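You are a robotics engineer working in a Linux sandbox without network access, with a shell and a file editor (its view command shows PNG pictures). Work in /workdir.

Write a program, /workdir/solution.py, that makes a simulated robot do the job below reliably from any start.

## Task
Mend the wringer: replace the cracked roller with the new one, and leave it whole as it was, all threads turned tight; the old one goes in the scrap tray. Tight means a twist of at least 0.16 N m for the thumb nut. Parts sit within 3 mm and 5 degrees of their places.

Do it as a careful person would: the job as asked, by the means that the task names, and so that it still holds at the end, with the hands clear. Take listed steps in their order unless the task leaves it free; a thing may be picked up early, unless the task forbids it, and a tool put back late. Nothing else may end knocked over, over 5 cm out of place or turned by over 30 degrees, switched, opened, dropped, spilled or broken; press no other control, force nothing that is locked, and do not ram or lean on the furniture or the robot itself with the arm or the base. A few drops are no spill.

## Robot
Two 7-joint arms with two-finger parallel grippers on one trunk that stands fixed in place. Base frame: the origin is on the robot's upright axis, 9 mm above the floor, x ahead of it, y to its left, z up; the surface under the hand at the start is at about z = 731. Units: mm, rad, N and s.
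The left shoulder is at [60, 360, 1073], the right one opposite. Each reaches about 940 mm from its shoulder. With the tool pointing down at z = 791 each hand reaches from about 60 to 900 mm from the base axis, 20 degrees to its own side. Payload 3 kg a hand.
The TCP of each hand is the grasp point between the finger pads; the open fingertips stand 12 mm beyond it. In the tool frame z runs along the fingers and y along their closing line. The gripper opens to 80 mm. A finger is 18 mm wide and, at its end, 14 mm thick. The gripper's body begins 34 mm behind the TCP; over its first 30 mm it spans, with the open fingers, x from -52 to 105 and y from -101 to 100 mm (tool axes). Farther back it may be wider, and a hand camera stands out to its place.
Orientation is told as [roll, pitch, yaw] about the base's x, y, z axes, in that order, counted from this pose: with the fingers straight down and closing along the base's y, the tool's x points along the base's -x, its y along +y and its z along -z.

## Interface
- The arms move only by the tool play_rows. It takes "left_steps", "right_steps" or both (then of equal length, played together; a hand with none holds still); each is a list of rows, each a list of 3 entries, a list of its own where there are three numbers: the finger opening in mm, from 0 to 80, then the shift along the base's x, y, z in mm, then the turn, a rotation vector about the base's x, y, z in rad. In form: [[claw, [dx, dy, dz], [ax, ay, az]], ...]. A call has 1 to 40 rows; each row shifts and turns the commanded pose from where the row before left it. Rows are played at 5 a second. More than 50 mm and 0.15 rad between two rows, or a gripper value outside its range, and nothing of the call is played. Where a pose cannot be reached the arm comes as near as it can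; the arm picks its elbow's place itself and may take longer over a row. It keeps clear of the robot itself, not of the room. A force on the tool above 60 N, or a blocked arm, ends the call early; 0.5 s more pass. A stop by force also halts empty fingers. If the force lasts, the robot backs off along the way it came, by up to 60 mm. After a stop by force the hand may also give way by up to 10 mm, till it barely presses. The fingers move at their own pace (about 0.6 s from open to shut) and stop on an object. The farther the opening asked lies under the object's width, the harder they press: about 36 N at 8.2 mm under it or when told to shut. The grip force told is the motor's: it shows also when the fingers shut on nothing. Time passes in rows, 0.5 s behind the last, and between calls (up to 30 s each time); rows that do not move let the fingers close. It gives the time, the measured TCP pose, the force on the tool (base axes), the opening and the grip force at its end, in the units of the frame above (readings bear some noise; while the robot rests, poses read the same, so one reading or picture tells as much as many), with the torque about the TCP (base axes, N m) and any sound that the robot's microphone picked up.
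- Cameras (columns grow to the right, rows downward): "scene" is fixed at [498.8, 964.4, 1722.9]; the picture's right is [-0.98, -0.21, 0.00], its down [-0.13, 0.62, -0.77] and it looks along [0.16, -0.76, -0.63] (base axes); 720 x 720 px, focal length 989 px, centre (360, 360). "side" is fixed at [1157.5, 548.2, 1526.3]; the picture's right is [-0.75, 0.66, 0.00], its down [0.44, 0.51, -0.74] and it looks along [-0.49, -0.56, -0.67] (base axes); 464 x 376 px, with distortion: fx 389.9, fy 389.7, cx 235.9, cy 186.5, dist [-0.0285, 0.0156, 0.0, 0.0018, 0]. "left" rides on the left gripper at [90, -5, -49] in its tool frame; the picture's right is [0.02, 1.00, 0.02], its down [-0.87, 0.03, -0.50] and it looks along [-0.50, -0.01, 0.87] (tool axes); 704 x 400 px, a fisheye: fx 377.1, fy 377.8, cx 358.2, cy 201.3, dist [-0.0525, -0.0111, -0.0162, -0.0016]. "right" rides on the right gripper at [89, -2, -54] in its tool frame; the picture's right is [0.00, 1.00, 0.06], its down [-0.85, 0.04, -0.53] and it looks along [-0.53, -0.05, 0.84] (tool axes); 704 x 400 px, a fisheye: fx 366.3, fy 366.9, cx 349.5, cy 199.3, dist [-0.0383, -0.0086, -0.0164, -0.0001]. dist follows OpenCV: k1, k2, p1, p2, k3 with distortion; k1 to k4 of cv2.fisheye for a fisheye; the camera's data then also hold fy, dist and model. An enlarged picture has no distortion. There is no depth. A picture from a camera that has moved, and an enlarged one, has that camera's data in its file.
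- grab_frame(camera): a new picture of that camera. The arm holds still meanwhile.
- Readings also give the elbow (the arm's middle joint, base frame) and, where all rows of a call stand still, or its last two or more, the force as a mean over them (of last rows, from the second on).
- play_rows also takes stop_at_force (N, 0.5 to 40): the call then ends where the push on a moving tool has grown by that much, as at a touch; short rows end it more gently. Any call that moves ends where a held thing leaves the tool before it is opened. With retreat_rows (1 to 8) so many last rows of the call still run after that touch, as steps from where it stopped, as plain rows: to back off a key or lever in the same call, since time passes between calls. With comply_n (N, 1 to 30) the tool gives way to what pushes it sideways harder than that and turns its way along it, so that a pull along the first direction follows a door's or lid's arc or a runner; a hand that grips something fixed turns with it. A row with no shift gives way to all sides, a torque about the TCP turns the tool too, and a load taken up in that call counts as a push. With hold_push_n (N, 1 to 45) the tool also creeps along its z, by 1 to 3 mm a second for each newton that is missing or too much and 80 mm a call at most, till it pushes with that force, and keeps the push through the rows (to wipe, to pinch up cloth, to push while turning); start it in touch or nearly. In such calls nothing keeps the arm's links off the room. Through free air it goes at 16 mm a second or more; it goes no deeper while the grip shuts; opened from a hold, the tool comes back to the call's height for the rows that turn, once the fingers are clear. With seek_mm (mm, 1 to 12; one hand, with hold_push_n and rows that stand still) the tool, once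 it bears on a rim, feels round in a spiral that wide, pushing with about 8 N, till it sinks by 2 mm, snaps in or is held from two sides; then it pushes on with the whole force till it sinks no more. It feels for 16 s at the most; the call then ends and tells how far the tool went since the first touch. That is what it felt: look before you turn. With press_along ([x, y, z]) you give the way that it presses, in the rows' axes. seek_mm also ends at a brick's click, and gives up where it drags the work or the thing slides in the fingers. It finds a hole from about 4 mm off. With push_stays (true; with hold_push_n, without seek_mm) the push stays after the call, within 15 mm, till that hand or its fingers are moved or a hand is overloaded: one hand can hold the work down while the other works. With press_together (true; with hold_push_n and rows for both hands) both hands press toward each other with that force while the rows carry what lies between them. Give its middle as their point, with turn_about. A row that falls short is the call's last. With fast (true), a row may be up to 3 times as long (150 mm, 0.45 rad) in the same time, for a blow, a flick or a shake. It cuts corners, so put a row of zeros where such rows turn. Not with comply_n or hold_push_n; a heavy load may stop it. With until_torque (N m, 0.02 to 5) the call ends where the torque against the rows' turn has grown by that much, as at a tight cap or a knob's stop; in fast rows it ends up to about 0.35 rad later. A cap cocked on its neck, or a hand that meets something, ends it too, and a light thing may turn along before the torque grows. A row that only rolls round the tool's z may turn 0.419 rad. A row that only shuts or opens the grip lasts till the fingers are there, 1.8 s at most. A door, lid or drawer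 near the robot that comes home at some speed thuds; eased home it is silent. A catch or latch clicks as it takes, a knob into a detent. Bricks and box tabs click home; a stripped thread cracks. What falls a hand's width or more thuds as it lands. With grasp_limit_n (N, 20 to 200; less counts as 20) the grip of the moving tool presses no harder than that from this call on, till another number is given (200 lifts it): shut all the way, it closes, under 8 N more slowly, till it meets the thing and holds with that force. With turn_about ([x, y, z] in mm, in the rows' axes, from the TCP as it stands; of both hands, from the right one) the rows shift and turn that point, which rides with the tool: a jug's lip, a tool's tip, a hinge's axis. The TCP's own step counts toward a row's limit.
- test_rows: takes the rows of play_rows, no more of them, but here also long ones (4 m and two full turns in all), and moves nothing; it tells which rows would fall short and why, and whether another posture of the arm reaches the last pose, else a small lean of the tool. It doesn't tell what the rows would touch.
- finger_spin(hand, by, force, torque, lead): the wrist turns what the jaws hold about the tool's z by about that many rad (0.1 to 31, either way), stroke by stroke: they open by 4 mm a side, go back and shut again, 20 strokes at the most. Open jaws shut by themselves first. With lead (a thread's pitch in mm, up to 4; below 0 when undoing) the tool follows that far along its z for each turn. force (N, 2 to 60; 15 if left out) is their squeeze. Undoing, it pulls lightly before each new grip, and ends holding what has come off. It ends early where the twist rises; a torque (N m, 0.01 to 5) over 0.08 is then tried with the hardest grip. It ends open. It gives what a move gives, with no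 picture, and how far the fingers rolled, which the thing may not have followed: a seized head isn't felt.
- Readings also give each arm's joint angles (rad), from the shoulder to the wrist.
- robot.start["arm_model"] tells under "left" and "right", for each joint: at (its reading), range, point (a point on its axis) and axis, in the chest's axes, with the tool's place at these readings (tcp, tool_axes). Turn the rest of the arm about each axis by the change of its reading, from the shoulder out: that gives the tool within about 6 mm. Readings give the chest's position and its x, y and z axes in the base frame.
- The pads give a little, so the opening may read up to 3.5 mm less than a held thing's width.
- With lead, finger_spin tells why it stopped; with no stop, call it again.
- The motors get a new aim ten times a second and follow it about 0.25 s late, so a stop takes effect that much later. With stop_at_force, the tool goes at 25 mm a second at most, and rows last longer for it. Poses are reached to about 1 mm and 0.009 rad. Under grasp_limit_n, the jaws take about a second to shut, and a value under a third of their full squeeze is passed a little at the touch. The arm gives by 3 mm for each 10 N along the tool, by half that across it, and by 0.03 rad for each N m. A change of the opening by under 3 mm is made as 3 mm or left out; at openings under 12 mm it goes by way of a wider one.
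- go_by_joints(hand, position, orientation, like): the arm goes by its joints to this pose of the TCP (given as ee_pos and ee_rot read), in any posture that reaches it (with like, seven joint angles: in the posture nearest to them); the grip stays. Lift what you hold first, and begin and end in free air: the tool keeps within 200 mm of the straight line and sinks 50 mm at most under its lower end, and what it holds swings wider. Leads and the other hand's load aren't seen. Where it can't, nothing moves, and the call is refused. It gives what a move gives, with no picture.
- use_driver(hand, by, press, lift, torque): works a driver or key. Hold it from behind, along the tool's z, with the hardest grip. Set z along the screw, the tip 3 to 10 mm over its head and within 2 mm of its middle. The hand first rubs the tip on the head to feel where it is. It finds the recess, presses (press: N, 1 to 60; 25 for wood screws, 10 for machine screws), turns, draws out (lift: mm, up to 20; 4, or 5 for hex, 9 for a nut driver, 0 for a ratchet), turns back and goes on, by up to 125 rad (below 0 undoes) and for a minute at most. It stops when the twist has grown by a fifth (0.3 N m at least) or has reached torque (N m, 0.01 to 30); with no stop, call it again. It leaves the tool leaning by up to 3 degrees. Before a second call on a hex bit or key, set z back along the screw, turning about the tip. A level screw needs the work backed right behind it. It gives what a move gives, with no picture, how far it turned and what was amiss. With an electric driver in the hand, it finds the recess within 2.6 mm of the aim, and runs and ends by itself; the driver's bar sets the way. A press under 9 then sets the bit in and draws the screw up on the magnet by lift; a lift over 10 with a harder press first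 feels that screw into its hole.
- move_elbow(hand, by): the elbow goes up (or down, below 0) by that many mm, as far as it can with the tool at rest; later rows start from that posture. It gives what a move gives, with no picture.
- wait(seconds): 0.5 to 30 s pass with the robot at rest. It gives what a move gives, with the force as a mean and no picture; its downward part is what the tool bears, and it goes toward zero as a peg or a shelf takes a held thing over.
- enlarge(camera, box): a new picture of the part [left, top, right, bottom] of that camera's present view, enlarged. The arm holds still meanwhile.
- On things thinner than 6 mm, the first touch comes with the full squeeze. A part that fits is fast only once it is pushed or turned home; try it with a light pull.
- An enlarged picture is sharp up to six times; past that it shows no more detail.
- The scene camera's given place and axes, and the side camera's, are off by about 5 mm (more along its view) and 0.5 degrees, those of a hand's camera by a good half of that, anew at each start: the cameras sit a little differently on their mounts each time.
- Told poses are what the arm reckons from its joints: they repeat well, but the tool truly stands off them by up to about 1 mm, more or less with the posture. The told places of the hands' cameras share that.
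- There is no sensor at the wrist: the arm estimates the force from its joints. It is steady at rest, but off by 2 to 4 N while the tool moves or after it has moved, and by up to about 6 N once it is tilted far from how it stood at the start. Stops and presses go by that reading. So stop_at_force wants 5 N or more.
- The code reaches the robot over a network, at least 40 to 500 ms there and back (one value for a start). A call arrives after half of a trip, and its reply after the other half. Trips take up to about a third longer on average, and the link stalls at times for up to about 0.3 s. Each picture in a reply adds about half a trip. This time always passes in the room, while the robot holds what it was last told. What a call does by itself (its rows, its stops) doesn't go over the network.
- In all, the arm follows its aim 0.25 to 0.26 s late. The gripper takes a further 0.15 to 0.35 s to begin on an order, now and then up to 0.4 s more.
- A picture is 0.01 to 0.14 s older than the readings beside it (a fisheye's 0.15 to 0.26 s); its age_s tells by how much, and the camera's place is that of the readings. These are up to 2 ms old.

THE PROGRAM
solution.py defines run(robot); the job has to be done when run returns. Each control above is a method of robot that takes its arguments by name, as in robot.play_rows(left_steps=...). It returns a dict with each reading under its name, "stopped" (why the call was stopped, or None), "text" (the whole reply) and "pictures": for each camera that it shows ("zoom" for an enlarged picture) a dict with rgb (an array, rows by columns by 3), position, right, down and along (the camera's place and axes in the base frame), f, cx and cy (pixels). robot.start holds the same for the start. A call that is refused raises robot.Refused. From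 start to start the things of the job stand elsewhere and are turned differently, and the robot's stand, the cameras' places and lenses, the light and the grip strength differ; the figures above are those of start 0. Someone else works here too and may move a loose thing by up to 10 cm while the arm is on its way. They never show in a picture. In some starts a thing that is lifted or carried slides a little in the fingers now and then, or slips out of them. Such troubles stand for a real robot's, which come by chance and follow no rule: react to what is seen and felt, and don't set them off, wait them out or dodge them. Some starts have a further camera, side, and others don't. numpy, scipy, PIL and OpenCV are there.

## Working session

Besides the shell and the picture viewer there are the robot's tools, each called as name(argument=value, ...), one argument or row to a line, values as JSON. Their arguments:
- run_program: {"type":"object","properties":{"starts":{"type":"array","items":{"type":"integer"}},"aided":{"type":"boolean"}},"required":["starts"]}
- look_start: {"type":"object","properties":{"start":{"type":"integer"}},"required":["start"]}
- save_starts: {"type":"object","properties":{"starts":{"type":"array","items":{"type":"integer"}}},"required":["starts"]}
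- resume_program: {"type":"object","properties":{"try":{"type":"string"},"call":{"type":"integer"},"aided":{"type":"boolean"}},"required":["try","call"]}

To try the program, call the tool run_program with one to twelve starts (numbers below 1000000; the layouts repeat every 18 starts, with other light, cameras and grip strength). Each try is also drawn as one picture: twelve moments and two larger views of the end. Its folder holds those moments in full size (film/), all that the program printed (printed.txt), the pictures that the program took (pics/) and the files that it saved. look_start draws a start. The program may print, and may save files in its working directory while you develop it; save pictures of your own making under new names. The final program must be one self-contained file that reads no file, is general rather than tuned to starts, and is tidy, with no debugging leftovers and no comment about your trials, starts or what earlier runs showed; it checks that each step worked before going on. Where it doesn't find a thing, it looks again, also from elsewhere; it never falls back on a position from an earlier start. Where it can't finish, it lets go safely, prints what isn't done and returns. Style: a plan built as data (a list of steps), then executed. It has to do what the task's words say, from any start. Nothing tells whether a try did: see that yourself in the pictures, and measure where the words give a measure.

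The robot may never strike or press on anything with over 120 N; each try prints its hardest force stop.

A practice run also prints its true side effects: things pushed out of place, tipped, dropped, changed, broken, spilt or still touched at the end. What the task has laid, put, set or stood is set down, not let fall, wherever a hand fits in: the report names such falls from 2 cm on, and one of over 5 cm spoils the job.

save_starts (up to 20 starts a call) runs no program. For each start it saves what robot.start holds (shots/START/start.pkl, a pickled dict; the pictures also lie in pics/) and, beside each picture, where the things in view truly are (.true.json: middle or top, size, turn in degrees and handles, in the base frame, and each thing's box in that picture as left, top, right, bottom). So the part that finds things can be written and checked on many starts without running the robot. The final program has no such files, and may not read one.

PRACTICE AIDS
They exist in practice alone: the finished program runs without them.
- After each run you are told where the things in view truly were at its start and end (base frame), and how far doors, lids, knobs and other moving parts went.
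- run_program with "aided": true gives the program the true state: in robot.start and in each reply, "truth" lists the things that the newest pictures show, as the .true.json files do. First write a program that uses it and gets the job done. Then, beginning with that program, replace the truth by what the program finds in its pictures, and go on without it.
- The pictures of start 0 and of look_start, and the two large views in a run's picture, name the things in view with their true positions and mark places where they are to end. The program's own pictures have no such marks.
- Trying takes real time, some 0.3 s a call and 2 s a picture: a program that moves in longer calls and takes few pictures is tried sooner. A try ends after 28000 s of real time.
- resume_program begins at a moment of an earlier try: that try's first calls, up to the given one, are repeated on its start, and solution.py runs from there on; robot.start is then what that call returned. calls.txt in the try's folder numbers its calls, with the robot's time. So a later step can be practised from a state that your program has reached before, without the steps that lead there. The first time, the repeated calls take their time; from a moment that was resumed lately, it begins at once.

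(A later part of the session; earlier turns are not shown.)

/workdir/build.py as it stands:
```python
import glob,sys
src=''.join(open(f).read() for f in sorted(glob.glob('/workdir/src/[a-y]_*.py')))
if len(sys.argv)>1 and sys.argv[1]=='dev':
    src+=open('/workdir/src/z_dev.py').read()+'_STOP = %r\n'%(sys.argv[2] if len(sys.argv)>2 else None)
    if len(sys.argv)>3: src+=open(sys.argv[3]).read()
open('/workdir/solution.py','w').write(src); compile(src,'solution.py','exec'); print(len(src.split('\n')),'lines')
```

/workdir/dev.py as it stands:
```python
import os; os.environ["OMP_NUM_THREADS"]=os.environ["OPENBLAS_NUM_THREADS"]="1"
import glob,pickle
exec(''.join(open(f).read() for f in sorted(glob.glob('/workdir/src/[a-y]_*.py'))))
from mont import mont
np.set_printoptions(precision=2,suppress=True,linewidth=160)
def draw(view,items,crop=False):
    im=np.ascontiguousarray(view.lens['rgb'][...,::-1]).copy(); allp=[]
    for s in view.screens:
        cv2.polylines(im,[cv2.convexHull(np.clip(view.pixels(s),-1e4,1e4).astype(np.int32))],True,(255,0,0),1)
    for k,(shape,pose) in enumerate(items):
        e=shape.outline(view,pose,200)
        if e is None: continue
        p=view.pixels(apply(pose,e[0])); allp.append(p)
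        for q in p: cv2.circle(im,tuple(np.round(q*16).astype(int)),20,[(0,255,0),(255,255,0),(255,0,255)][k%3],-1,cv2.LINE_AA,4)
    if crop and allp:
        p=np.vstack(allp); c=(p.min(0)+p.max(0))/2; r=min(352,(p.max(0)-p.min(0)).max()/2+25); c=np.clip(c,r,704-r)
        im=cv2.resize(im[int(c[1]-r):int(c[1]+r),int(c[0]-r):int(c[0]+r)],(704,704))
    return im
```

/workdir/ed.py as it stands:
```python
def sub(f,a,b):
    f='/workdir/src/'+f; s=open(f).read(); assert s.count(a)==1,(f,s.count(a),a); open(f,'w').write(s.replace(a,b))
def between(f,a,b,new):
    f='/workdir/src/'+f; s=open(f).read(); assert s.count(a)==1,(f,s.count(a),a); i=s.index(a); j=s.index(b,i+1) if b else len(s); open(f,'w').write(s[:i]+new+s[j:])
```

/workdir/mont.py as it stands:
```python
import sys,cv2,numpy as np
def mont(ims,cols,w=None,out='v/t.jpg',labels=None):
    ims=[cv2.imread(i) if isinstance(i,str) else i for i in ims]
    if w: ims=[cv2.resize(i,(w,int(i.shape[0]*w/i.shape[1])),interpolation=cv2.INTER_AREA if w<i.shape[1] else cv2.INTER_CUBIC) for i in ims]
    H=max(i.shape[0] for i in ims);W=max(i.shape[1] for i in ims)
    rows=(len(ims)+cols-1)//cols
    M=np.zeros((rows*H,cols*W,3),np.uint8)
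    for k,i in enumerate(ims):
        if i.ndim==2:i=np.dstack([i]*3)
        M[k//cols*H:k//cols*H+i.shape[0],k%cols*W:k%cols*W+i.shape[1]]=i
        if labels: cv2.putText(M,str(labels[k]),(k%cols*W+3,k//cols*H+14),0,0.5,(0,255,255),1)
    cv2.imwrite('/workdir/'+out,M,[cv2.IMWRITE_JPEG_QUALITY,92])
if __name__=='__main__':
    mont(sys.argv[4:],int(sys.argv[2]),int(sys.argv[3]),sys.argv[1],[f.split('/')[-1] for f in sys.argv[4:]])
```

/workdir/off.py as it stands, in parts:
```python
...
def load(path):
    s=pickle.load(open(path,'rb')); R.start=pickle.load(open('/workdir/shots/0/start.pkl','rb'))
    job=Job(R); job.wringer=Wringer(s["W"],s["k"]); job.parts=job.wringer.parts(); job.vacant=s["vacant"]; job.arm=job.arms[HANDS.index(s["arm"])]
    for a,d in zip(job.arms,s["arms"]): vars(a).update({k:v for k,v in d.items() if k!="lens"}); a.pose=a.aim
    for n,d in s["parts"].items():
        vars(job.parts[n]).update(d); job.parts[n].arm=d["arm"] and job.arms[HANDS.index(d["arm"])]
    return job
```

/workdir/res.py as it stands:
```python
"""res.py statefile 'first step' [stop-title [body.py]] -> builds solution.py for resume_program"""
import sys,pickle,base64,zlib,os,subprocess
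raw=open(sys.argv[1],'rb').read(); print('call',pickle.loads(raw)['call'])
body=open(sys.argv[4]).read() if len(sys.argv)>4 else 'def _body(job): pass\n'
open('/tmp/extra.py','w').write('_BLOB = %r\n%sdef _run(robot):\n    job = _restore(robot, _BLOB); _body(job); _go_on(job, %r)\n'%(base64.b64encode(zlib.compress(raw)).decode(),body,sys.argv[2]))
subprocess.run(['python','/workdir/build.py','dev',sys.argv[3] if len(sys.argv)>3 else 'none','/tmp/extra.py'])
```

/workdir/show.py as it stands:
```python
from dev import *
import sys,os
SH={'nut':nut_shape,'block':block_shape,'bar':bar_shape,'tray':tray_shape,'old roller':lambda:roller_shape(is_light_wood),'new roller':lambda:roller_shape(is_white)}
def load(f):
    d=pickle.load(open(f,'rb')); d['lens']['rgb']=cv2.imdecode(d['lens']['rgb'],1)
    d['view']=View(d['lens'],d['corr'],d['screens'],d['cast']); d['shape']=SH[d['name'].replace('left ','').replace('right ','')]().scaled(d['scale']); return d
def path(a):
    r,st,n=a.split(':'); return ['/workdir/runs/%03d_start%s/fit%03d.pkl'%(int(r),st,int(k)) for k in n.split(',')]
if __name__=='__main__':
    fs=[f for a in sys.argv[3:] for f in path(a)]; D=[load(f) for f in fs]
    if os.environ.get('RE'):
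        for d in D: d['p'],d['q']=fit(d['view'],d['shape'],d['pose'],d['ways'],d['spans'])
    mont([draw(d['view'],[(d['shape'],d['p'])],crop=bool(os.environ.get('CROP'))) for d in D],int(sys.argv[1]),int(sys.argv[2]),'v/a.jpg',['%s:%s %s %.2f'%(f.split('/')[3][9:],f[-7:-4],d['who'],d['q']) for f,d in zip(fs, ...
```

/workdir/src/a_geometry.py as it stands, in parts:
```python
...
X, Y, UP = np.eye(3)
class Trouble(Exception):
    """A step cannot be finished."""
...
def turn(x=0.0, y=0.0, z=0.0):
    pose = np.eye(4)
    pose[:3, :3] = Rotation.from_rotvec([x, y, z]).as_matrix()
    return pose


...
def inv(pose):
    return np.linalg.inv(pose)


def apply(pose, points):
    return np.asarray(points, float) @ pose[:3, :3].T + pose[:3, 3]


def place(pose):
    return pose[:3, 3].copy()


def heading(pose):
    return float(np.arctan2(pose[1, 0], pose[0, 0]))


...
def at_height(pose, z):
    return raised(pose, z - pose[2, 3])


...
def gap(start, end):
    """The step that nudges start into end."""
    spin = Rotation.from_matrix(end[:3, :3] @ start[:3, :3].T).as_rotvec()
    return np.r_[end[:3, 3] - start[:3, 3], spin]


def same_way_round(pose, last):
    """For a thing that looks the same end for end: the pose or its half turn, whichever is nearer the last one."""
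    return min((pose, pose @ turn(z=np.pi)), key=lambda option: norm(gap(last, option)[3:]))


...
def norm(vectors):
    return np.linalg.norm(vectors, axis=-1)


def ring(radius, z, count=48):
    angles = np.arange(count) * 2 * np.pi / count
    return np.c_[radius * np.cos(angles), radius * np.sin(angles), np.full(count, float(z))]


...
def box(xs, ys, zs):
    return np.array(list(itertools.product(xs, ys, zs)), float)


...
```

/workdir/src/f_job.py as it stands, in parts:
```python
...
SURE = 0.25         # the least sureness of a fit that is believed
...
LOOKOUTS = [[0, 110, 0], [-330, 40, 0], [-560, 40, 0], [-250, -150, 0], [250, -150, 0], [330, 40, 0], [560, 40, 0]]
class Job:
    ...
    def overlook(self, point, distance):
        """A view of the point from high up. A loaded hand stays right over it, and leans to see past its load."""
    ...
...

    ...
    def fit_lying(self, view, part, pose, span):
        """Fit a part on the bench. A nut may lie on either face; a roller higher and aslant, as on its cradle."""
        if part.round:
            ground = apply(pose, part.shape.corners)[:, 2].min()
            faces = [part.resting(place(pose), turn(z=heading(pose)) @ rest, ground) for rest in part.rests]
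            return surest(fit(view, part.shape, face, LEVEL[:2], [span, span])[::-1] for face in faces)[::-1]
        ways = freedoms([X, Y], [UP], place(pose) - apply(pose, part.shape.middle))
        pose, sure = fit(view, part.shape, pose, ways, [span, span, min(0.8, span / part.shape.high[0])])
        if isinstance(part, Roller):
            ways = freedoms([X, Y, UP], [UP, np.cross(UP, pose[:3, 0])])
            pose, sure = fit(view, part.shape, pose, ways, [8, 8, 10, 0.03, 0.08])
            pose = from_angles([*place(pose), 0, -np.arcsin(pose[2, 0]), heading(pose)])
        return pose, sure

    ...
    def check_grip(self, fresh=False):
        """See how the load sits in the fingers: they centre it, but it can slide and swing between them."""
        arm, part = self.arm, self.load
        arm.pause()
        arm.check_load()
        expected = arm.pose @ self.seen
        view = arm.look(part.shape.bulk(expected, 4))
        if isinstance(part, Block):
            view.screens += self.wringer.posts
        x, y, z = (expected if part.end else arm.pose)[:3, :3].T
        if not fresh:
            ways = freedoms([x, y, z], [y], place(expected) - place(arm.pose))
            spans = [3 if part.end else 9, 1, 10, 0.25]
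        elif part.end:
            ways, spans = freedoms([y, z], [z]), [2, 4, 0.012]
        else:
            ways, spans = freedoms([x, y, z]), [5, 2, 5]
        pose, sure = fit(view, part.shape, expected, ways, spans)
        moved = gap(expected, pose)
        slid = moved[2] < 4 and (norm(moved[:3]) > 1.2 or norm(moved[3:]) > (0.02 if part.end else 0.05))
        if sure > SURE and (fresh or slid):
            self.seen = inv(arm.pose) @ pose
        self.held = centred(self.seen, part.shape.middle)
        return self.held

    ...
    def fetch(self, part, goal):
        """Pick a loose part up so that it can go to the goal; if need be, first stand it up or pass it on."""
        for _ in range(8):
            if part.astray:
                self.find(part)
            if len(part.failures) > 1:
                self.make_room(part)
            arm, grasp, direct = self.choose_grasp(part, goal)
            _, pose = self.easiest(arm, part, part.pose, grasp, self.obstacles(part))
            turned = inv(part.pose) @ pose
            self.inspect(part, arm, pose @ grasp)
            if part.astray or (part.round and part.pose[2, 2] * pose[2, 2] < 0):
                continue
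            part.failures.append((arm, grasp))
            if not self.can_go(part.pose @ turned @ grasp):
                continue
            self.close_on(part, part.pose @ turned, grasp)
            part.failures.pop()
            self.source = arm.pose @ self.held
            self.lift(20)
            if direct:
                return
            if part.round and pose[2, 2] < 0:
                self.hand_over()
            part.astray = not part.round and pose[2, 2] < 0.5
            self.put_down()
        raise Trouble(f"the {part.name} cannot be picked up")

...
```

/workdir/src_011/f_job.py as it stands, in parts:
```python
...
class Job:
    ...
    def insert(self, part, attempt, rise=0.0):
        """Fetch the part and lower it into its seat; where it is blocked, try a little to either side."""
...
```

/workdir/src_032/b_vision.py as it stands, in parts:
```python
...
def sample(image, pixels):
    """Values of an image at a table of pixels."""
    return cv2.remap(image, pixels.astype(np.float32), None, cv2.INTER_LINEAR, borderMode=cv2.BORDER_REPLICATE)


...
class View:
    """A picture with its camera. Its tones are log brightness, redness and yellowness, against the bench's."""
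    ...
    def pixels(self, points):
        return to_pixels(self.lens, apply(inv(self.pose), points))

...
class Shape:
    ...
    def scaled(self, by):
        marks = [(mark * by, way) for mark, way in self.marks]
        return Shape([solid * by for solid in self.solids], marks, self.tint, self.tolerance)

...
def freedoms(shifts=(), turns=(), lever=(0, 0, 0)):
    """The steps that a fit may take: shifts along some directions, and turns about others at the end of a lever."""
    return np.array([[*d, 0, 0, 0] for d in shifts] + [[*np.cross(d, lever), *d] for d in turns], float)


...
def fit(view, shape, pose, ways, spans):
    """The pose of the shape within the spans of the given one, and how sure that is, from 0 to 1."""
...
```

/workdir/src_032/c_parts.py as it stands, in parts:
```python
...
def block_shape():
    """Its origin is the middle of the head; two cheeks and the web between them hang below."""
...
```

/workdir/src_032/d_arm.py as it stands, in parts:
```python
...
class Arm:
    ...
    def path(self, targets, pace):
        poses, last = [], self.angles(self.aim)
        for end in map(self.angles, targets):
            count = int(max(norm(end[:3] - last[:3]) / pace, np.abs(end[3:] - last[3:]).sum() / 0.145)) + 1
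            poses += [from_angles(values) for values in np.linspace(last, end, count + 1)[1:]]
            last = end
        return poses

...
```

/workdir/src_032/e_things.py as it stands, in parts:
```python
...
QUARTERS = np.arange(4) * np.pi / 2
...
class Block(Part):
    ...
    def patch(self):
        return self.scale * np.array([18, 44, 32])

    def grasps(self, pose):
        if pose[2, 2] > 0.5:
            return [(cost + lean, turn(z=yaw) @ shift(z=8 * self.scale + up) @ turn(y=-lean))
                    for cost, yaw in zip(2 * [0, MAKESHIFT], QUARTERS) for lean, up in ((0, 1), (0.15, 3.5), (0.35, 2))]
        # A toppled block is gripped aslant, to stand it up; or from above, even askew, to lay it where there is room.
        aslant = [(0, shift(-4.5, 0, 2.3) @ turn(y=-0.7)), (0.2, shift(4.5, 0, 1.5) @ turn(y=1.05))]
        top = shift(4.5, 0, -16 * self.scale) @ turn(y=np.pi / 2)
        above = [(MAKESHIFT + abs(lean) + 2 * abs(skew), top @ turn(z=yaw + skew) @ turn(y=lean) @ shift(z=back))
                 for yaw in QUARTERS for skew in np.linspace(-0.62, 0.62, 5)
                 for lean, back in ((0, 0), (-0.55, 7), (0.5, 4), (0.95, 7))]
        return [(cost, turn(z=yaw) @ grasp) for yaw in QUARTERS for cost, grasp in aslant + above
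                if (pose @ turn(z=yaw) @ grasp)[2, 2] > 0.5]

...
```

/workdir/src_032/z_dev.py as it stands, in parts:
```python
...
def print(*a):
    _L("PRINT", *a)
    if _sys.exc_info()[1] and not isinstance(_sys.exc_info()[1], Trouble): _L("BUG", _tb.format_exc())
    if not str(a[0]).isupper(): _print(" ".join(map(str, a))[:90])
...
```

```bash
cd /workdir && cat > /tmp/e9.py <<'EOF'
import sys; sys.path.insert(0,'/workdir')
from ed import *
between('f_job.py','    def find(self, part, *views):','        best, last = SURE','''    def lookouts(self, part):
        """Views of where the part was last seen, and then of its neighbourhood or, with an empty hand, the bench."""
        if part.pose is not None:
            yield self.overlook(place(at_height(part.pose, self.wringer.bench)), 370)
        for point in apply(part.pose, ring(80, 0, 4)) if self.load else apply(self.wringer.pose, LOOKOUTS):
            yield self.overlook(point, 370)

    def find(self, part, *views):
        """Look for the part in the given views, and then from elsewhere."""
        if self.arm.time > self.step_began + PATIENCE:
            raise Trouble(f"the search for the {part.name} is given up")
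        views = itertools.chain(views, self.lookouts(part))
''')
EOF
grep -q 'def lookouts' src/f_job.py || python /tmp/e9.py; grep -n -A27 'def lookouts' src/f_job.py; for s in 144 147; do ls runs/032_start$s/pics/*_{left,right}.png | xargs -n1 basename | sort | tr '\n' ' '; echo; done
cat > b_here.py <<'EOF'
def _body(job):
    for a in job.arms: a.aim = a.pose; a.opening = a.width
PATIENCE = 500
EOF
python res.py runs/033_start146/state_install_left_block.pkl 'install left block' 'install left block' b_here.py
```

```text
192:    def lookouts(self, part):
193-        """Views of where the part was last seen, and then of its neighbourhood or, with an empty hand, the bench."""
194-        if part.pose is not None:
195-            yield self.overlook(place(at_height(part.pose, self.wringer.bench)), 370)
196-        for point in apply(part.pose, ring(80, 0, 4)) if self.load else apply(self.wringer.pose, LOOKOUTS):
197-            yield self.overlook(point, 370)
198-
199-    def find(self, part, *views):
200-        """Look for the part in the given views, and then from elsewhere."""
201-        if self.arm.time > self.step_began + PATIENCE:
202-            raise Trouble(f"the search for the {part.name} is given up")
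203-        views = itertools.chain(views, self.lookouts(part))
204-        best, last = SURE, part.pose
205-        for sure, pose in itertools.chain.from_iterable(self.spot(part, view) for view in views):
206-            if sure > best:
207-                best, part.pose = sure, pose if last is None else same_way_round(pose, last)
208-            if sure > part.certain:
209-                break
210-        part.tried = [*part.tried, *part.shape.bulk(part.pose)] if SURE < best < part.certain else []
211-        part.astray = best == SURE
212-        if part.astray:
213-            raise Missing(f"the {part.name} is not to be found")
214-
215-    def spot(self, part, view):
216-        """Enlarge the places in the view that look like the part. Yields good fits there, and how sure they are."""
217-        if part.pose is not None and not part.astray:
218-            yield self.fit_lying(view, part, part.pose, 16)[::-1]
219-        wringer, (level, length, width) = self.wringer, part.patch()
000_left.png 000_right.png 064_right.png 072_left.png 267_right.png 282_right.png 340_right.png 363_right.png 385_right.png 
000_left.png 000_right.png 068_right.png 074_left.png 212_right.png 223_right.png 290_left.png 312_left.png 335_left.png 
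1796 lines
call 240
```

resume_program(
  try="032_start146",
  call=285,
)

```text
start 146: the program ran to its end; ended at 807 s after 117 calls; force stops 0; side effects: none; picture: runs/034_start146/film.png
truly, at the start (base frame, mm): new roller middle [664.0, 267.0, 748.0], turned -59.0 degrees; bearing block middle [787.0, 26.0, 865.0], turned -91.0 degrees; bearing block middle [783.0, -197.0, 865.0], turned -91.0 degrees; pressure bar middle [785.0, -85.0, 894.0], turned -91.0 degrees; thumb nut middle [788.0, 56.0, 908.0], turned -91.0 degrees; thumb nut middle [782.0, -226.0, 908.0], turned -91.0 degrees; cracked roller middle [785.0, -85.0, 837.0], turned -91.0 degrees; scrap tray top [636.0, -361.0, 734.0], turned -99.0 degrees
truly, at the end (base frame, mm): new roller middle [786.0, -85.0, 837.0], turned -91.0 degrees; bearing block middle [787.0, 27.0, 865.0], turned 89.0 degrees; bearing block middle [654.0, -64.0, 752.0], turned -91.0 degrees; pressure bar middle [755.0, -474.0, 737.0], turned -113.0 degrees; thumb nut middle [665.0, 55.0, 736.0], turned -40.0 degrees; thumb nut middle [664.0, -145.0, 736.0], turned -123.0 degrees; cracked roller middle [641.0, -363.0, 752.0], turned -99.0 degrees; scrap tray top [636.0, -361.0, 734.0], turned -99.0 degrees; scrap tray middle [636.0, -361.0, 744.0], turned -99.0 degrees
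truly, parts that move: wringer crank turns from 0 (shut) to 360 (open) degrees: -0 at the start, -0 to -0 on the way, -0 at the end
install left block: the left block does not go into its seat as it was held
```

```bash
cd /workdir; grep -E 'CHOOSE|check_grip|SLIDE|PRINT|FREE|SET_|jaws|q=0\.[5-9]' runs/034_start146/dev.txt | cut -c1-150 | head -40; cat > /tmp/o.py <<'EOF'
import sys; sys.path.insert(0,'/workdir')
from dev import *
s=pickle.load(open('runs/033_start146/state_install_left_block.pkl','rb')); last=s['parts']['left block']['pose']; print('last',place(last),np.degrees(heading(last)))
for f in sorted(glob.glob('runs/034_start146/fit*.pkl')):
    d=pickle.load(open(f,'rb'))
    if d['q']>.5 or d['who']=='check_grip':
        p=d['p']; print(f[-7:-4],d['who'],'%.2f'%d['q'],place(p).round(),'x',p[:3,0],'z',p[:3,2],np.degrees([norm(gap(last,p)[3:]),norm(gap(last,p@turn(z=np.pi))[3:])]).round())
EOF
python /tmp/o.py
```

```text
CHOOSE_GRASP left block left [ 0.    0.   10.94  0.24 -0.    3.13] True
FIT 4 fit_lying left block q=0.63 d=[-0.   -2.85 -1.23] [19.85  0.   -0.  ] at [647.78 100.54 742.73]  0.5s
CHOOSE_GRASP left block left [ 4.5  -0.    2.3   1.08 -0.    2.95] False
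FIT 14 fit_lying left block q=0.64 d=[-0.   -1.1   0.49] [0.03 0.   0.  ] at [648.56  99.62 742.73]  0.4s
 c15 t621.2 l 2 jaws [646.6, 97.3, 747.3] [-0.004, 0.869, -2.027] F [-1.7, 2.8, 1.4] Tz 0.08 w 26.1 48.8 J [ 0.   1.2  0.8  1.6 -1.6  1.6 -0.6]
FIT 15 check_grip left block q=0.55 d=[-0.71  0.15 -0.99] [-0. -0. -0.] at [648.18 100.91 742.02]  0.6s
FREE_PLACE left block [675.   135.   766.92   0.     0.     1.11]
FIT 16 check_grip left block q=0.76 d=[ 0.15 -0.03  0.25] [ 0.    1.68 -0.  ] at [674.02 135.13 802.34]  0.4s
SET_DOWN left block 0.8
 c24 t637.3 l 2 jaws [676.9, 139.5, 771.6] [0.007, -0.707, -2.035] F [0.2, -1.3, 0.5] Tz -0.1 w 41.0 0.0 J [-0.7  1.5  1.2  1.6 -0.7  1.  -1.6]
FIT 25 fit_lying left block q=0.62 d=[ 4.8  -1.56  0.  ] [ 0.    0.   13.72] at [674.21 135.72 766.92]  0.4s
FIT 26 fit_lying left block q=0.54 d=[-1.62 -4.8   0.  ] [ 0.  0. 14.] at [674.24 135.77 766.92]  0.4s
CHOOSE_GRASP left block left [ 0.    0.   10.94  0.24 -0.    3.13] True
FIT 29 fit_lying left block q=0.66 d=[-1.   -0.19  0.  ] [0.   0.   0.29] at [675.19 135.45 766.92]  0.4s
 c35 t660.8 l 2 jaws [675.1, 135.9, 777.2] [0.002, -0.143, -0.455] F [-1.4, 0.0, -0.8] Tz 0.05 w 25.0 48.6 J [-0.3  0.9  0.7  1.8 -0.9  0.6  0.5]
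FIT 30 check_grip left block q=0.49 d=[-0.44  0.21  0.56] [-0. -0.  0.] at [675.67 135.41 767.49]  0.6s
FIT 31 check_grip left block q=0.74 d=[-0.24 -0.41 -0.79] [ 0.   -1.99  0.  ] at [787.14  26.56 922.5 ]  0.4s
SLIDE_IN left block [ 0.4  -1.29 25.7  -0.    0.01 -0.  ]
FIT 32 check_grip left block q=0.62 d=[ 0.49 -0.24 -0.71] [-0.    0.46 -0.  ] at [787.55  25.24 904.98]  0.4s
FIT 33 check_grip left block q=0.62 d=[-0.07 -0.39  0.05] [ 0.   -0.88  0.  ] at [788.    25.28 918.84]  0.4s
SLIDE_IN left block [ 0.36  0.21 25.7   0.    0.01 -0.  ]
FIT 34 check_grip left block q=0.55 d=[ 0.45 -0.47 -0.51] [-0.    0.68 -0.  ] at [787.81  28.92 905.18]  0.4s
FIT 35 check_grip left block q=0.60 d=[ 0.02 -0.27 -0.47] [ 0.   -0.86  0.  ] at [787.93  28.19 918.91]  0.4s
SLIDE_IN left block [-0.26 -0.09 25.6  -0.   -0.01  0.01]
FIT 36 check_grip left block q=0.67 d=[-0.09 -0.19 -0.25] [ 0.   -0.91  0.  ] at [786.96  23.66 905.34]  0.4s
FREE_PLACE left block [785.   145.   766.92   0.     0.     1.56]
FIT 37 check_grip left block q=0.60 d=[ 2.68 -0.21  2.25] [-0.    6.98 -0.  ] at [785.18 147.99 803.85]  0.4s
SET_DOWN left block 3.5
 c73 t719.5 l 2 jaws [785.2, 142.4, 777.6] [-0.007, -0.019, -1.585] F [-0.1, 0.2, 1.3] Tz 0.02 w 39.8 0.1 J [-0.2  1.3  0.8  1.1 -0.9  1.1 -1. ]
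PRINT install left block: the left block does not go into its seat as it was held
 c75 t721.9 l 2 jaws [785.0, 142.0, 822.4] [-0.007, -0.019, -1.585] F [-0.5, 0.2, -0.2] Tz -0.04 w 53.8 0.0 J [-0.2  1.2  0.8  1.2 -0.8  1.1 -1. ]
FIT 46 fit_lying left block q=0.80 d=[ 3.7  -1.63  0.  ] [ 0.    0.   11.04] at [783.52 148.53 766.92]  0.4s
CHOOSE_GRASP left block left [0.   0.   8.44 0.   0.   1.57] False
FIT 50 fit_lying left block q=0.63 d=[-1.29  0.71  0.  ] [0.   0.   0.54] at [784.8  147.8  766.92]  0.4s
 c86 t746.4 l 2 jaws [784.8, 148.6, 774.7] [0.0, 0.002, -1.583] F [-0.7, -0.8, -0.7] Tz 0.19 w 25.0 49.3 J [-0.2  1.2  0.8  1.1 -0.9  1.1 -1. ]
FIT 51 check_grip left block q=0.53 d=[-0.    0.24  0.11] [0. 0. 0.] at [784.79 147.56 767.03]  0.4s
FREE_PLACE left block [785.   175.   766.92   0.     0.     3.13]
FIT 52 check_grip left block q=0.50 d=[-0.05  0.5  -0.83] [-0.18  0.    0.  ] at [784.93 175.06 800.6 ]  0.4s
SET_DOWN left block 0.3
 c94 t760.7 l 2 jaws [784.9, 176.4, 774.8] [-0.002, 0.002, -1.583] F [0.6, 1.5, -0.7] Tz -0.01 w 39.8 0.0 J [-0.2  1.2  0.8  1.2 -0.9  1.1 -1. ]
last [646.23 134.57 766.92] 89.12889369225142
004 fit_lying 0.63 [648. 101. 743.] x [-0. -0. -1.] z [-0.44 -0.9   0.  ] [162.  93.]
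014 fit_lying 0.64 [649. 100. 743.] x [0. 0. 1.] z [-0.44 -0.9   0.  ] [ 93. 162.]
015 check_grip 0.55 [648. 101. 742.] x [ 0. -0.  1.] z [-0.44 -0.9   0.  ] [ 93. 162.]
016 check_grip 0.76 [674. 135. 802.] x [ 0.44  0.9  -0.03] z [0.01 0.03 1.  ] [ 26. 155.]
025 fit_lying 0.62 [674. 136. 767.] x [-0.9   0.44  0.  ] z [0. 0. 1.] [ 65. 115.]
026 fit_lying 0.54 [674. 136. 767.] x [-0.44 -0.9   0.  ] z [0. 0. 1.] [155.  25.]
029 fit_lying 0.66 [675. 135. 767.] x [-0.9   0.44  0.  ] z [0. 0. 1.] [ 65. 115.]
030 check_grip 0.49 [676. 135. 767.] x [-0.9   0.44 -0.  ] z [-0. -0.  1.] [ 65. 115.]
031 check_grip 0.74 [787.  27. 922.] x [0.01 1.   0.04] z [-0.01 -0.04  1.  ] [  2. 180.]
032 check_grip 0.62 [788.  25. 905.] x [ 0.02  1.   -0.01] z [0.01 0.01 1.  ] [  1. 180.]
033 check_grip 0.62 [788.  25. 919.] x [0.02 1.   0.01] z [ 0.01 -0.01  1.  ] [  1. 180.]
034 check_grip 0.55 [788.  29. 905.] x [ 0.02  1.   -0.01] z [0.01 0.01 1.  ] [  1. 180.]
035 check_grip 0.60 [788.  28. 919.] x [0.02 1.   0.02] z [ 0.   -0.02  1.  ] [  1. 180.]
036 check_grip 0.67 [787.  24. 905.] x [0.01 1.   0.01] z [-0.01 -0.01  1.  ] [  1. 180.]
037 check_grip 0.60 [785. 148. 804.] x [ 0.01  0.99 -0.12] z [0.01 0.12 0.99] [  7. 180.]
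046 fit_lying 0.80 [784. 149. 767.] x [-1.    0.02  0.  ] z [0. 0. 1.] [90. 90.]
050 fit_lying 0.63 [785. 148. 767.] x [-1.    0.01  0.  ] z [0. 0. 1.] [90. 90.]
051 check_grip 0.53 [785. 148. 767.] x [-1.    0.01 -0.  ] z [-0.  0.  1.] [90. 90.]
052 check_grip 0.50 [785. 175. 801.] x [-1.    0.01 -0.  ] z [-0. -0.  1.] [90. 90.]
053 fit_lying 0.86 [785. 177. 767.] x [-1.    0.01  0.  ] z [0. 0. 1.] [90. 90.]
054 check_grip 0.78 [786. 178. 767.] x [-1.    0.01  0.  ] z [-0.   -0.01  1.  ] [90. 90.]
055 check_grip 0.71 [786.  26. 923.] x [ 0.02  1.   -0.02] z [-0.    0.02  1.  ] [  1. 180.]
056 check_grip 0.82 [788.  27. 879.] x [ 0.02  1.   -0.01] z [0.   0.01 1.  ] [  1. 180.]
```

```bash
cd /workdir && cat refit.py | head -20; cat > t18.py <<'EOF'
"""quarter-turn discrimination of blocks"""
from dev import *
import sys
from multiprocessing import Pool
def load(f):
    d=pickle.load(open(f,'rb')); 
    if 'block' not in d['name'] or d['q']<.45: return
    lens=dict(d['lens']); lens['rgb']=cv2.imdecode(lens['rgb'],1)
    return d,View(lens,d['corr'],d['screens'],d['cast']),block_shape().scaled(d['scale'])
def one(f):
    r=load(f)
    if not r: return
    d,v,sh=r; p=d['p']; dist=norm(place(v.pose)-place(p))
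    if d['who']=='check_grip': ways,sp=freedoms(p[:3,:3].T),[2,2,2]
    else: ways,sp=freedoms([X,Y],[UP],place(p)-apply(p,sh.middle)),[4,4,.2]
    a=fit(v,sh,p,ways,sp)[1]; b=fit(v,sh,p@turn(z=np.pi/2),ways,sp)[1]
    return ('hand' if d['who']=='check_grip' else 'near' if dist<260 else 'far')+(' up' if p[2,2]>.7 else ' lying'),f,a,b
if __name__=='__main__':
    fs=sorted(sum([glob.glob(f'runs/{r}/fit*.pkl') for r in sys.argv[1:]],[]))
    with Pool(2) as P: R=[r for r in P.map(one,fs,8) if r]
    pickle.dump(R,open('/tmp/t18.pkl','wb'))
    for k in sorted({r[0] for r in R}):
        m=np.array([r[2]-r[3] for r in R if r[0]==k]); print(k,len(m),np.quantile(m,[0,.05,.25,.5,.75,1]))
    for r in R:
        if r[2]<r[3]-.03: print(r[0],r[1][5:-4],'%.2f %.2f'%r[2:])
EOF
timeout 560 python t18.py '034_*' '030_*' '031_start12*' '026_start[01368]'
```

```text
from show import *
import time
pat=sys.argv[1]; who=sys.argv[2] if len(sys.argv)>2 else ''; Q=[]
for f in sorted(glob.glob(f'runs/{pat}/fit*.pkl')):
    d=load(f)
    if who not in d['who']+' '+d['name']: continue
    t=time.time(); p,q=fit(d['view'],d['shape'],d['pose'],d['ways'],d['spans']); g=gap(np.eye(4),inv(d['p'])@p); Q.append((q,time.time()-t))
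    if norm(g[:3])>0.7 or norm(g[3:])>.015 or abs(q-d['q'])>.15 or q<.45: print(f[5:-4],d['who'],d['name'],'%.2f->%.2f'%(d['q'],q),g[:3],np.degrees(g[3:]))
print(len(Q),np.percentile(Q,[0,10,50,100],axis=0).T)
far lying 16 [-0.12 -0.11  0.11  0.15  0.21  0.52]
far up 13 [-0.03 -0.02  0.    0.18  0.21  0.43]
hand lying 8 [-0.   -0.    0.2   0.46  0.61  0.65]
hand up 103 [-0.04  0.01  0.35  0.46  0.52  0.6 ]
near lying 10 [0.13 0.13 0.15 0.18 0.33 0.59]
near up 26 [-0.05  0.06  0.32  0.41  0.42  0.48]
far lying 026_start6/fit037 0.47 0.58
far lying 026_start6/fit051 0.48 0.60
hand up 034_start146/fit030 0.49 0.53
near up 034_start146/fit050 0.63 0.68
```

```bash
cd /workdir; python - <<'EOF'
import pickle
for r in pickle.load(open('/tmp/t18.pkl','rb')):
    if r[2]-r[3]<.12: print(r[0],r[1][5:-4],'%.2f %.2f'%r[2:])
EOF
python show.py 4 380 034:146:25,26,29,30
```

```text
far lying 026_start6/fit032 0.59 0.47
far lying 026_start6/fit037 0.47 0.58
far lying 026_start6/fit051 0.48 0.60
hand lying 026_start6/fit128 0.89 0.89
hand up 026_start6/fit129 0.95 0.95
far up 026_start6/fit160 0.59 0.61
far up 026_start6/fit161 0.61 0.59
far up 026_start6/fit162 0.59 0.60
far up 026_start6/fit163 0.60 0.59
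far lying 030_start4/fit020 0.49 0.40
far lying 030_start4/fit056 0.48 0.41
hand lying 031_start129/fit048 0.95 0.95
hand up 031_start129/fit049 0.95 0.95
far up 034_start146/fit025 0.63 0.61
far up 034_start146/fit026 0.61 0.63
near up 034_start146/fit029 0.64 0.60
hand up 034_start146/fit030 0.49 0.53
hand up 034_start146/fit031 0.74 0.64
hand up 034_start146/fit032 0.65 0.66
hand up 034_start146/fit033 0.68 0.62
hand up 034_start146/fit034 0.60 0.59
hand up 034_start146/fit035 0.65 0.58
hand up 034_start146/fit036 0.71 0.66
near up 034_start146/fit050 0.63 0.68
hand up 034_start146/fit051 0.54 0.53
hand up 034_start146/fit052 0.52 0.51
```

View /workdir/v/a.jpg

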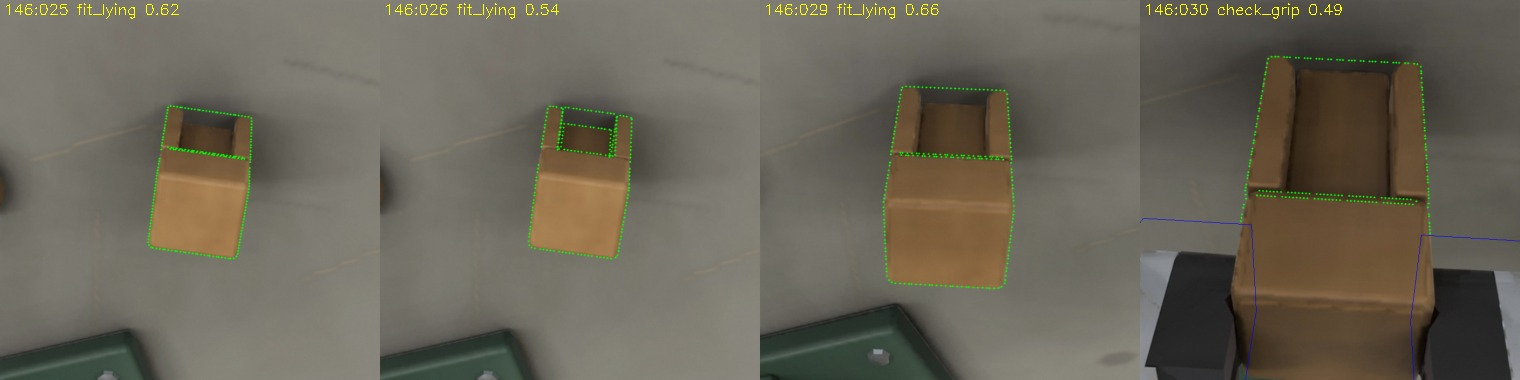

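```bash
cd /workdir && cat > t19.py <<'EOF'
from t18 import *
def two(f):
    d=pickle.load(open(f,'rb'))
    if 'block' not in d['name'] or d['q']<.45 or d['who']=='check_grip' or norm(np.array(d['lens']['position'])-place(d['p']))>260: return
    r=one(f); s=apply(inv(d['p']),d['lens']['position'])[:2]; s/=norm(s)
    return r[0],f[5:-4],s[1]**2-s[0]**2,r[2]-r[3]
if __name__=='__main__':
    fs=sorted(sum([glob.glob(f'runs/{r}/fit*.pkl') for r in sys.argv[1:]],[]))
    with Pool(2) as P: R=[r for r in P.map(two,fs,8) if r]
    for k in ('near up','near lying'):
        for name,lo,hi in (('plain',-1.1,-.5),('corner',-.5,.5),('groove',.5,1.1)):
            S=sorted((r for r in R if r[0]==k and lo<r[2]<=hi),key=lambda r:r[3])
            if S: print(k,name,len(S),np.quantile([r[3] for r in S],[.1,.5,.9]),*['%s(%.1f):%.2f'%r[1:] for r in S[:7]])
EOF
timeout 570 python t19.py '034_*' '030_*' '031_*' '033_*' '026_*' '025_*' '022_*' '018_*' '016_*'
```

```text
near up plain 111 [0.26 0.41 0.46] 034_start146/fit029(-1.0):0.03 026_start17/fit318(-1.0):0.04 026_start3/fit046(-1.0):0.14 022_start1/fit117(-1.0):0.17 022_start1/fit037(-1.0):0.19 025_start114/fit037(-1.0):0.23 025_start119/fit037(-1.0):0.25
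near up groove 1 [-0.05 -0.05 -0.05] 034_start146/fit050(1.0):-0.05
near lying plain 26 [0.24 0.36 0.6 ] 026_start17/fit072(-1.0):-0.05 026_start6/fit040(-0.6):0.19 018_start13/fit061(-1.0):0.24 026_start13/fit069(-1.0):0.24 026_start9/fit068(-0.8):0.25 026_start9/fit073(-0.8):0.27 034_start146/fit014(-1.0):0.27
near lying corner 11 [0.13 0.16 0.2 ] 026_start6/fit068(-0.2):0.13 031_start135/fit050(-0.1):0.13 026_start6/fit112(-0.2):0.14 026_start9/fit069(-0.5):0.15 026_start9/fit072(-0.5):0.15 018_start7/fit038(0.2):0.16 016_start10/fit014(-0.4):0.17
near lying groove 9 [-0.1   0.04  0.18] 022_start5/fit073(1.0):-0.14 022_start14/fit080(0.9):-0.09 026_start17/fit267(1.0):-0.05 018_start7/fit067(1.0):-0.00 016_start10/fit029(1.0):0.04 030_start4/fit164(1.0):0.14 030_start4/fit013(1.0):0.15
```

```bash
cd /workdir && cat > t20.py <<'EOF'
from t18 import *
def two(f):
    r=load(f)
    if not r or r[0]['who'] not in('fit_lying',): return
    d,v,sh=r; p=d['p']; dist=norm(place(v.pose)-place(p))
    n=max(range(4),key=lambda n:apply(inv(p@turn(z=QUARTERS[n])),place(v.pose))[1]); side=p@turn(z=QUARTERS[n])
    px=v.pixels(apply(side,d['scale']*box(np.linspace(-11.5,11.5,70),[14],np.linspace(-28,-12,9)))).reshape(70,9,2)
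    prof=sample(v.tones,px)[...,0].mean(1); st=np.abs(prof[4:]-prof[:-4])
    return ('near' if dist<260 else 'far')+(' up' if p[2,2]>.7 else ' lying')+(' groove' if n%2==0 else ' plain'),f[5:-4],st.max(),min(st[:20].max(),st[-20:].max()),d['q']
if __name__=='__main__':
    fs=sorted(sum([glob.glob(f'runs/{r}/fit*.pkl') for r in sys.argv[1:]],[]))
    with Pool(2) as P: R=[r for r in P.map(two,fs,8) if r]
    pickle.dump(R,open('/tmp/t20.pkl','wb'))
    for k in sorted({r[0] for r in R}):
        S=sorted((r for r in R if r[0]==k),key=lambda r:r[2]*(1 if 'groove' in k else -1))
        print(k,len(S),np.quantile([r[2] for r in S],[.1,.5,.9]),*['%s:%.2f'%(r[1].replace('_start',':').replace('/fit',':'),r[2]) for r in S[:12 if 'plain' in k else 4]])
EOF
timeout 570 python t20.py '034_*' '030_*' '031_*' '033_*' '026_*' '025_*' '022_*' '018_*' '016_*' '017_*'
```

```text
far lying groove 29 [0.01 0.6  0.72] 026:16:048:0.01 018:10:073:0.01 018:13:089:0.01 026:6:037:0.01
far lying plain 39 [0.01 0.01 0.64] 026:17:064:0.92 022:5:067:0.90 026:17:259:0.77 022:5:036:0.70 022:5:052:0.63 025:116:104:0.07 022:8:4697:0.07 026:17:091:0.06 026:4:137:0.02 026:2:104:0.02 026:6:060:0.02 026:17:093:0.02
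far up groove 35 [0.43 0.49 0.68] 026:17:283:0.39 026:17:285:0.39 026:17:037:0.43 026:17:039:0.43
far up plain 41 [0.01 0.43 0.65] 026:9:040:0.72 026:9:042:0.72 025:120:036:0.71 025:120:034:0.71 026:17:306:0.65 026:17:308:0.65 018:10:107:0.63 018:10:109:0.63 026:16:073:0.55 026:16:075:0.55 034:146:025:0.54 022:14:040:0.51
near lying groove 12 [0.37 0.49 1.  ] 018:10:045:0.33 022:5:073:0.37 018:7:038:0.43 022:14:080:0.45
near lying plain 34 [0.01 0.01 0.04] 026:17:072:0.91 026:6:068:0.06 031:135:050:0.06 026:13:054:0.04 026:13:069:0.04 022:8:074:0.03 016:10:014:0.02 022:1:256:0.02 022:1:254:0.02 022:1:255:0.02 034:146:014:0.02 022:1:253:0.02
near up groove 1 [0.58 0.58 0.58] 034:146:050:0.58
near up plain 127 [0.01 0.01 0.02] 026:3:046:1.08 026:17:318:0.83 034:146:029:0.56 031:131:037:0.05 026:8:053:0.04 017:105:039:0.03 026:16:128:0.03 026:8:055:0.03 031:134:033:0.03 017:105:043:0.03 017:104:033:0.03 026:8:060:0.02
```

```bash
cd /workdir && python - <<'EOF'
import pickle,numpy as np
R=pickle.load(open('/tmp/t20.pkl','rb'))
print(np.round(sorted(r[3] for r in R if r[2]>.2)[:14],2), max(r[3] for r in R if r[2]<.2))
print([(r[1],round(float(r[3]),2)) for r in R if r[2]>.2 and r[3]<.2])
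EOF
python show.py 5 300 026:3:46 026:17:318,72 026:16:48 022:5:67
```

```text
[0.06 0.15 0.16 0.2  0.21 0.24 0.24 0.26 0.26 0.26 0.26 0.26 0.26 0.26] 0.021125153
[('018_start7/fit052', 0.15), ('025_start116/fit068', 0.2), ('026_start3/fit046', 0.06), ('030_start4/fit069', 0.16)]
```

View /workdir/v/a.jpg

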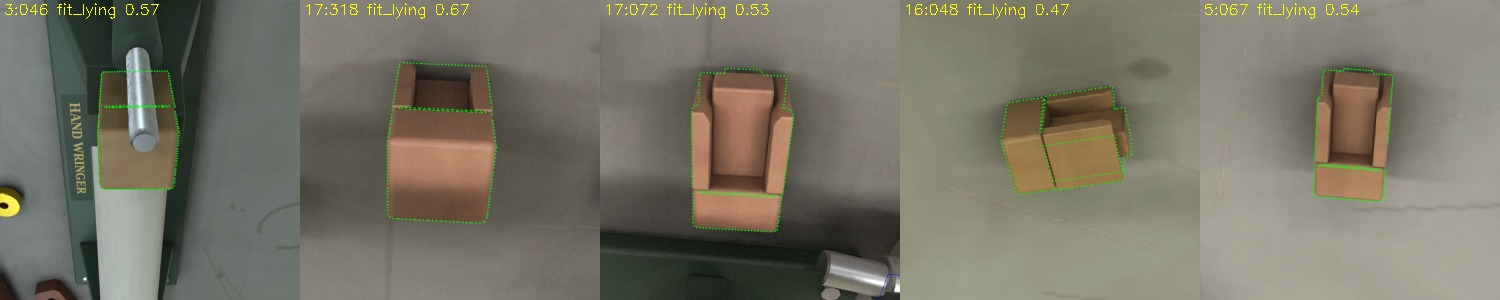

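```bash
cd /workdir && cat > /tmp/e10.py <<'EOF'
import sys; sys.path.insert(0,'/workdir')
from ed import *
sub('e_things.py','''        return self.scale * np.array([18, 44, 32])
''','''        return self.scale * np.array([18, 44, 32])

    def by_groove(self, view, pose):
        """The pose or its quarter turn. Their outlines are much alike, but a groove shows two steps in brightness."""
        sight = place(view.pose) - place(pose)
        side = max((pose @ turn(z=yaw) for yaw in QUARTERS), key=lambda option: option[:3, 1] @ sight)
        if side[:3, 1] @ sight < 0.3 * norm(sight):
            return pose
        face = self.scale * box(np.linspace(-11.5, 11.5, 70), [14], np.linspace(-28, -12, 9))
        brightness = sample(view.tones, view.pixels(apply(side, face)).reshape(70, 9, 2))[..., 0].mean(1)
        steps = np.abs(brightness[4:] - brightness[:-4])
        grooved = min(steps[:20].max(), steps[-20:].max()) > 0.1
        return same_way_round(side if grooved else side @ turn(z=np.pi / 2), pose)
''')
sub('f_job.py','''        if isinstance(part, Roller):
            ways = freedoms([X, Y, UP], [UP,''','''        if isinstance(part, Block):
            pose = part.by_groove(view, pose)
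        if isinstance(part, Roller):
            ways = freedoms([X, Y, UP], [UP,''')
sub('f_job.py','''if part.astray or (part.round and part.pose[2, 2] * pose[2, 2] < 0):''','''if part.astray or norm(gap(pose, part.pose @ turned)[3:]) > 1:''')
EOF
grep -q by_groove src/e_things.py || python /tmp/e10.py; grep -c by_groove src/*.py | tr '\n' ' '; python res.py runs/033_start146/state_install_left_block.pkl 'install left block' 'install left block' b_here.py
```

```text
src/a_geometry.py:0 src/b_vision.py:0 src/c_parts.py:0 src/d_arm.py:0 src/e_things.py:1 src/f_job.py:1 src/z_dev.py:0 1810 lines
call 240
```

resume_program(
  try="032_start146",
  call=285,
)

```text
start 146: the program ran to its end; ended at 697 s after 52 calls; force stops 0; side effects: none; picture: runs/035_start146/film.png
truly, at the start (base frame, mm): new roller middle [664.0, 267.0, 748.0], turned -59.0 degrees; bearing block middle [787.0, 26.0, 865.0], turned -91.0 degrees; bearing block middle [783.0, -197.0, 865.0], turned -91.0 degrees; pressure bar middle [785.0, -85.0, 894.0], turned -91.0 degrees; thumb nut middle [788.0, 56.0, 908.0], turned -91.0 degrees; thumb nut middle [782.0, -226.0, 908.0], turned -91.0 degrees; cracked roller middle [785.0, -85.0, 837.0], turned -91.0 degrees; scrap tray top [636.0, -361.0, 734.0], turned -99.0 degrees
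truly, at the end (base frame, mm): new roller middle [786.0, -85.0, 837.0], turned -91.0 degrees; bearing block middle [787.0, 27.0, 865.0], turned -91.0 degrees; bearing block middle [654.0, -64.0, 752.0], turned -91.0 degrees; pressure bar middle [755.0, -474.0, 737.0], turned -113.0 degrees; thumb nut middle [665.0, 55.0, 736.0], turned -40.0 degrees; thumb nut middle [664.0, -145.0, 736.0], turned -123.0 degrees; cracked roller middle [641.0, -363.0, 752.0], turned -99.0 degrees; scrap tray top [636.0, -361.0, 734.0], turned -99.0 degrees; scrap tray middle [636.0, -361.0, 744.0], turned -99.0 degrees
truly, parts that move: wringer crank turns from 0 (shut) to 360 (open) degrees: -0 at the start, -0 to -0 on the way, -0 at the end
```

```bash
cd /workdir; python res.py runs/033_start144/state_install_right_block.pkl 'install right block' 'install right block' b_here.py
```

```text
1810 lines
call 288
```

resume_program(
  try="032_start144",
  call=339,
)

```text
start 144: the program ran to its end; ended at 727 s after 23 calls; force stops 0; side effects: none; picture: runs/036_start144/film.png
truly, at the start (base frame, mm): new roller middle [792.0, 205.0, 749.0], turned -101.0 degrees; bearing block middle [792.0, -29.0, 867.0], turned -96.0 degrees; bearing block middle [769.0, -252.0, 867.0], turned -96.0 degrees; pressure bar middle [780.0, -141.0, 897.0], turned -96.0 degrees; thumb nut middle [795.0, 1.0, 910.0], turned -96.0 degrees; thumb nut middle [765.0, -282.0, 910.0], turned -96.0 degrees; cracked roller middle [780.0, -141.0, 839.0], turned -96.0 degrees; scrap tray top [601.0, -423.0, 735.0], turned -106.0 degrees; scrap tray middle [601.0, -423.0, 745.0], turned -106.0 degrees
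truly, at the end (base frame, mm): new roller middle [781.0, -141.0, 839.0], turned -96.0 degrees; bearing block middle [792.0, -29.0, 867.0], turned -96.0 degrees; bearing block middle [768.0, -253.0, 867.0], turned 84.0 degrees; pressure bar middle [620.0, -55.0, 738.0], turned -96.0 degrees; thumb nut middle [675.0, 5.0, 737.0], turned 77.0 degrees; thumb nut middle [653.0, -214.0, 737.0], turned -5.0 degrees; cracked roller middle [586.0, -425.0, 754.0], turned -105.0 degrees; scrap tray top [601.0, -423.0, 735.0], turned -106.0 degrees; scrap tray middle [601.0, -423.0, 745.0], turned -106.0 degrees
truly, parts that move: wringer crank turns from 0 (shut) to 360 (open) degrees: -0 at the start, -0 to -0 on the way, -0 at the end
```

```bash
cd /workdir; grep -E 'CHOOSE|PRINT|FREE|q=0\.[4-9]' runs/036_start144/dev.txt | cut -c1-140 | head; cat > /tmp/o.py <<'EOF'
import sys; sys.path.insert(0,'/workdir')
from dev import *
import json
s=pickle.load(open('runs/033_start144/state_install_right_block.pkl','rb')); last=s['parts']['right block']['pose']; print('last in 033',place(last),np.degrees(heading(last)))
for f in sorted(glob.glob('runs/036_start144/fit*.pkl')):
    d=pickle.load(open(f,'rb'))
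    if d['q']>.45:
        p=d['p']; print(f[-7:-4],d['who'],'%.2f'%d['q'],place(p).round(),'x',p[:3,0],'z',p[:3,2],np.degrees([norm(gap(last,p)[3:]),norm(gap(last,p@turn(z=np.pi))[3:])]).round())
EOF
python /tmp/o.py; ls runs/032_start144/pics/*.png | xargs -n1 basename | awk -F_ '$1>215 && $1<400' | tr '\n' ' '; ls runs/036_start144/pics/*.png | xargs -n1 basename | tail -7 | tr '\n' ' '
```

```text
CHOOSE_GRASP right block right [0.   0.   8.46 0.   0.   0.  ] True
FIT 1 fit_lying right block q=0.58 d=[ 7.8  -0.67  0.  ] [ 0.    0.   16.82] at [ 736.26 -416.83  769.05]  0.5s
FIT 2 check_grip right block q=0.83 d=[ 1.49  0.27 -1.61] [ 0. -0. -0.] at [ 736.13 -415.33  767.44]  0.6s
FIT 3 check_grip right block q=0.80 d=[-0.51 -0.58  0.26] [ 0.   -0.59 -0.  ] at [ 768.7 -253.7  925.8]  0.5s
FIT 4 check_grip right block q=0.83 d=[-1.51 -0.27  0.91] [ 0.   -0.71 -0.  ] at [ 768.48 -253.14  881.44]  0.5s
last in 033 [ 734.81 -424.52  769.05] 84.22479588423101
001 fit_lying 0.58 [ 736. -417.  769.] x [-0.19  0.98  0.  ] z [0. 0. 1.] [ 17. 163.]
002 check_grip 0.83 [ 736. -415.  767.] x [-0.2   0.98 -0.  ] z [-0.  0.  1.] [ 17. 163.]
003 check_grip 0.80 [ 769. -254.  926.] x [0.1  0.99 0.01] z [ 0.   -0.01  1.  ] [  1. 180.]
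004 check_grip 0.83 [ 768. -253.  881.] x [0.1  0.99 0.01] z [-0.01 -0.01  1.  ] [  1. 180.]
219_zoom.png 224_zoom.png 233_zoom.png 238_zoom.png 248_zoom.png 253_zoom.png 263_zoom.png 267_right.png 270_zoom.png 282_right.png 289_zoom.png 293_zoom.png 297_zoom.png 303_zoom.png 309_zoom.png 313_zoom.png 318_zoom.png 323_zoom.png 328_zoom.png 337_zoom.png 340_right.png 341_zoom.png 344_zoom.png 348_zoom.png 354_zoom.png 363_right.png 364_zoom.png 368_zoom.png 373_zoom.png 378_zoom.png 385_right.png 386_zoom.png 392_zoom.png 397_zoom.png 390_zoom.png 395_zoom.png 401_zoom.png 406_zoom.png 
```

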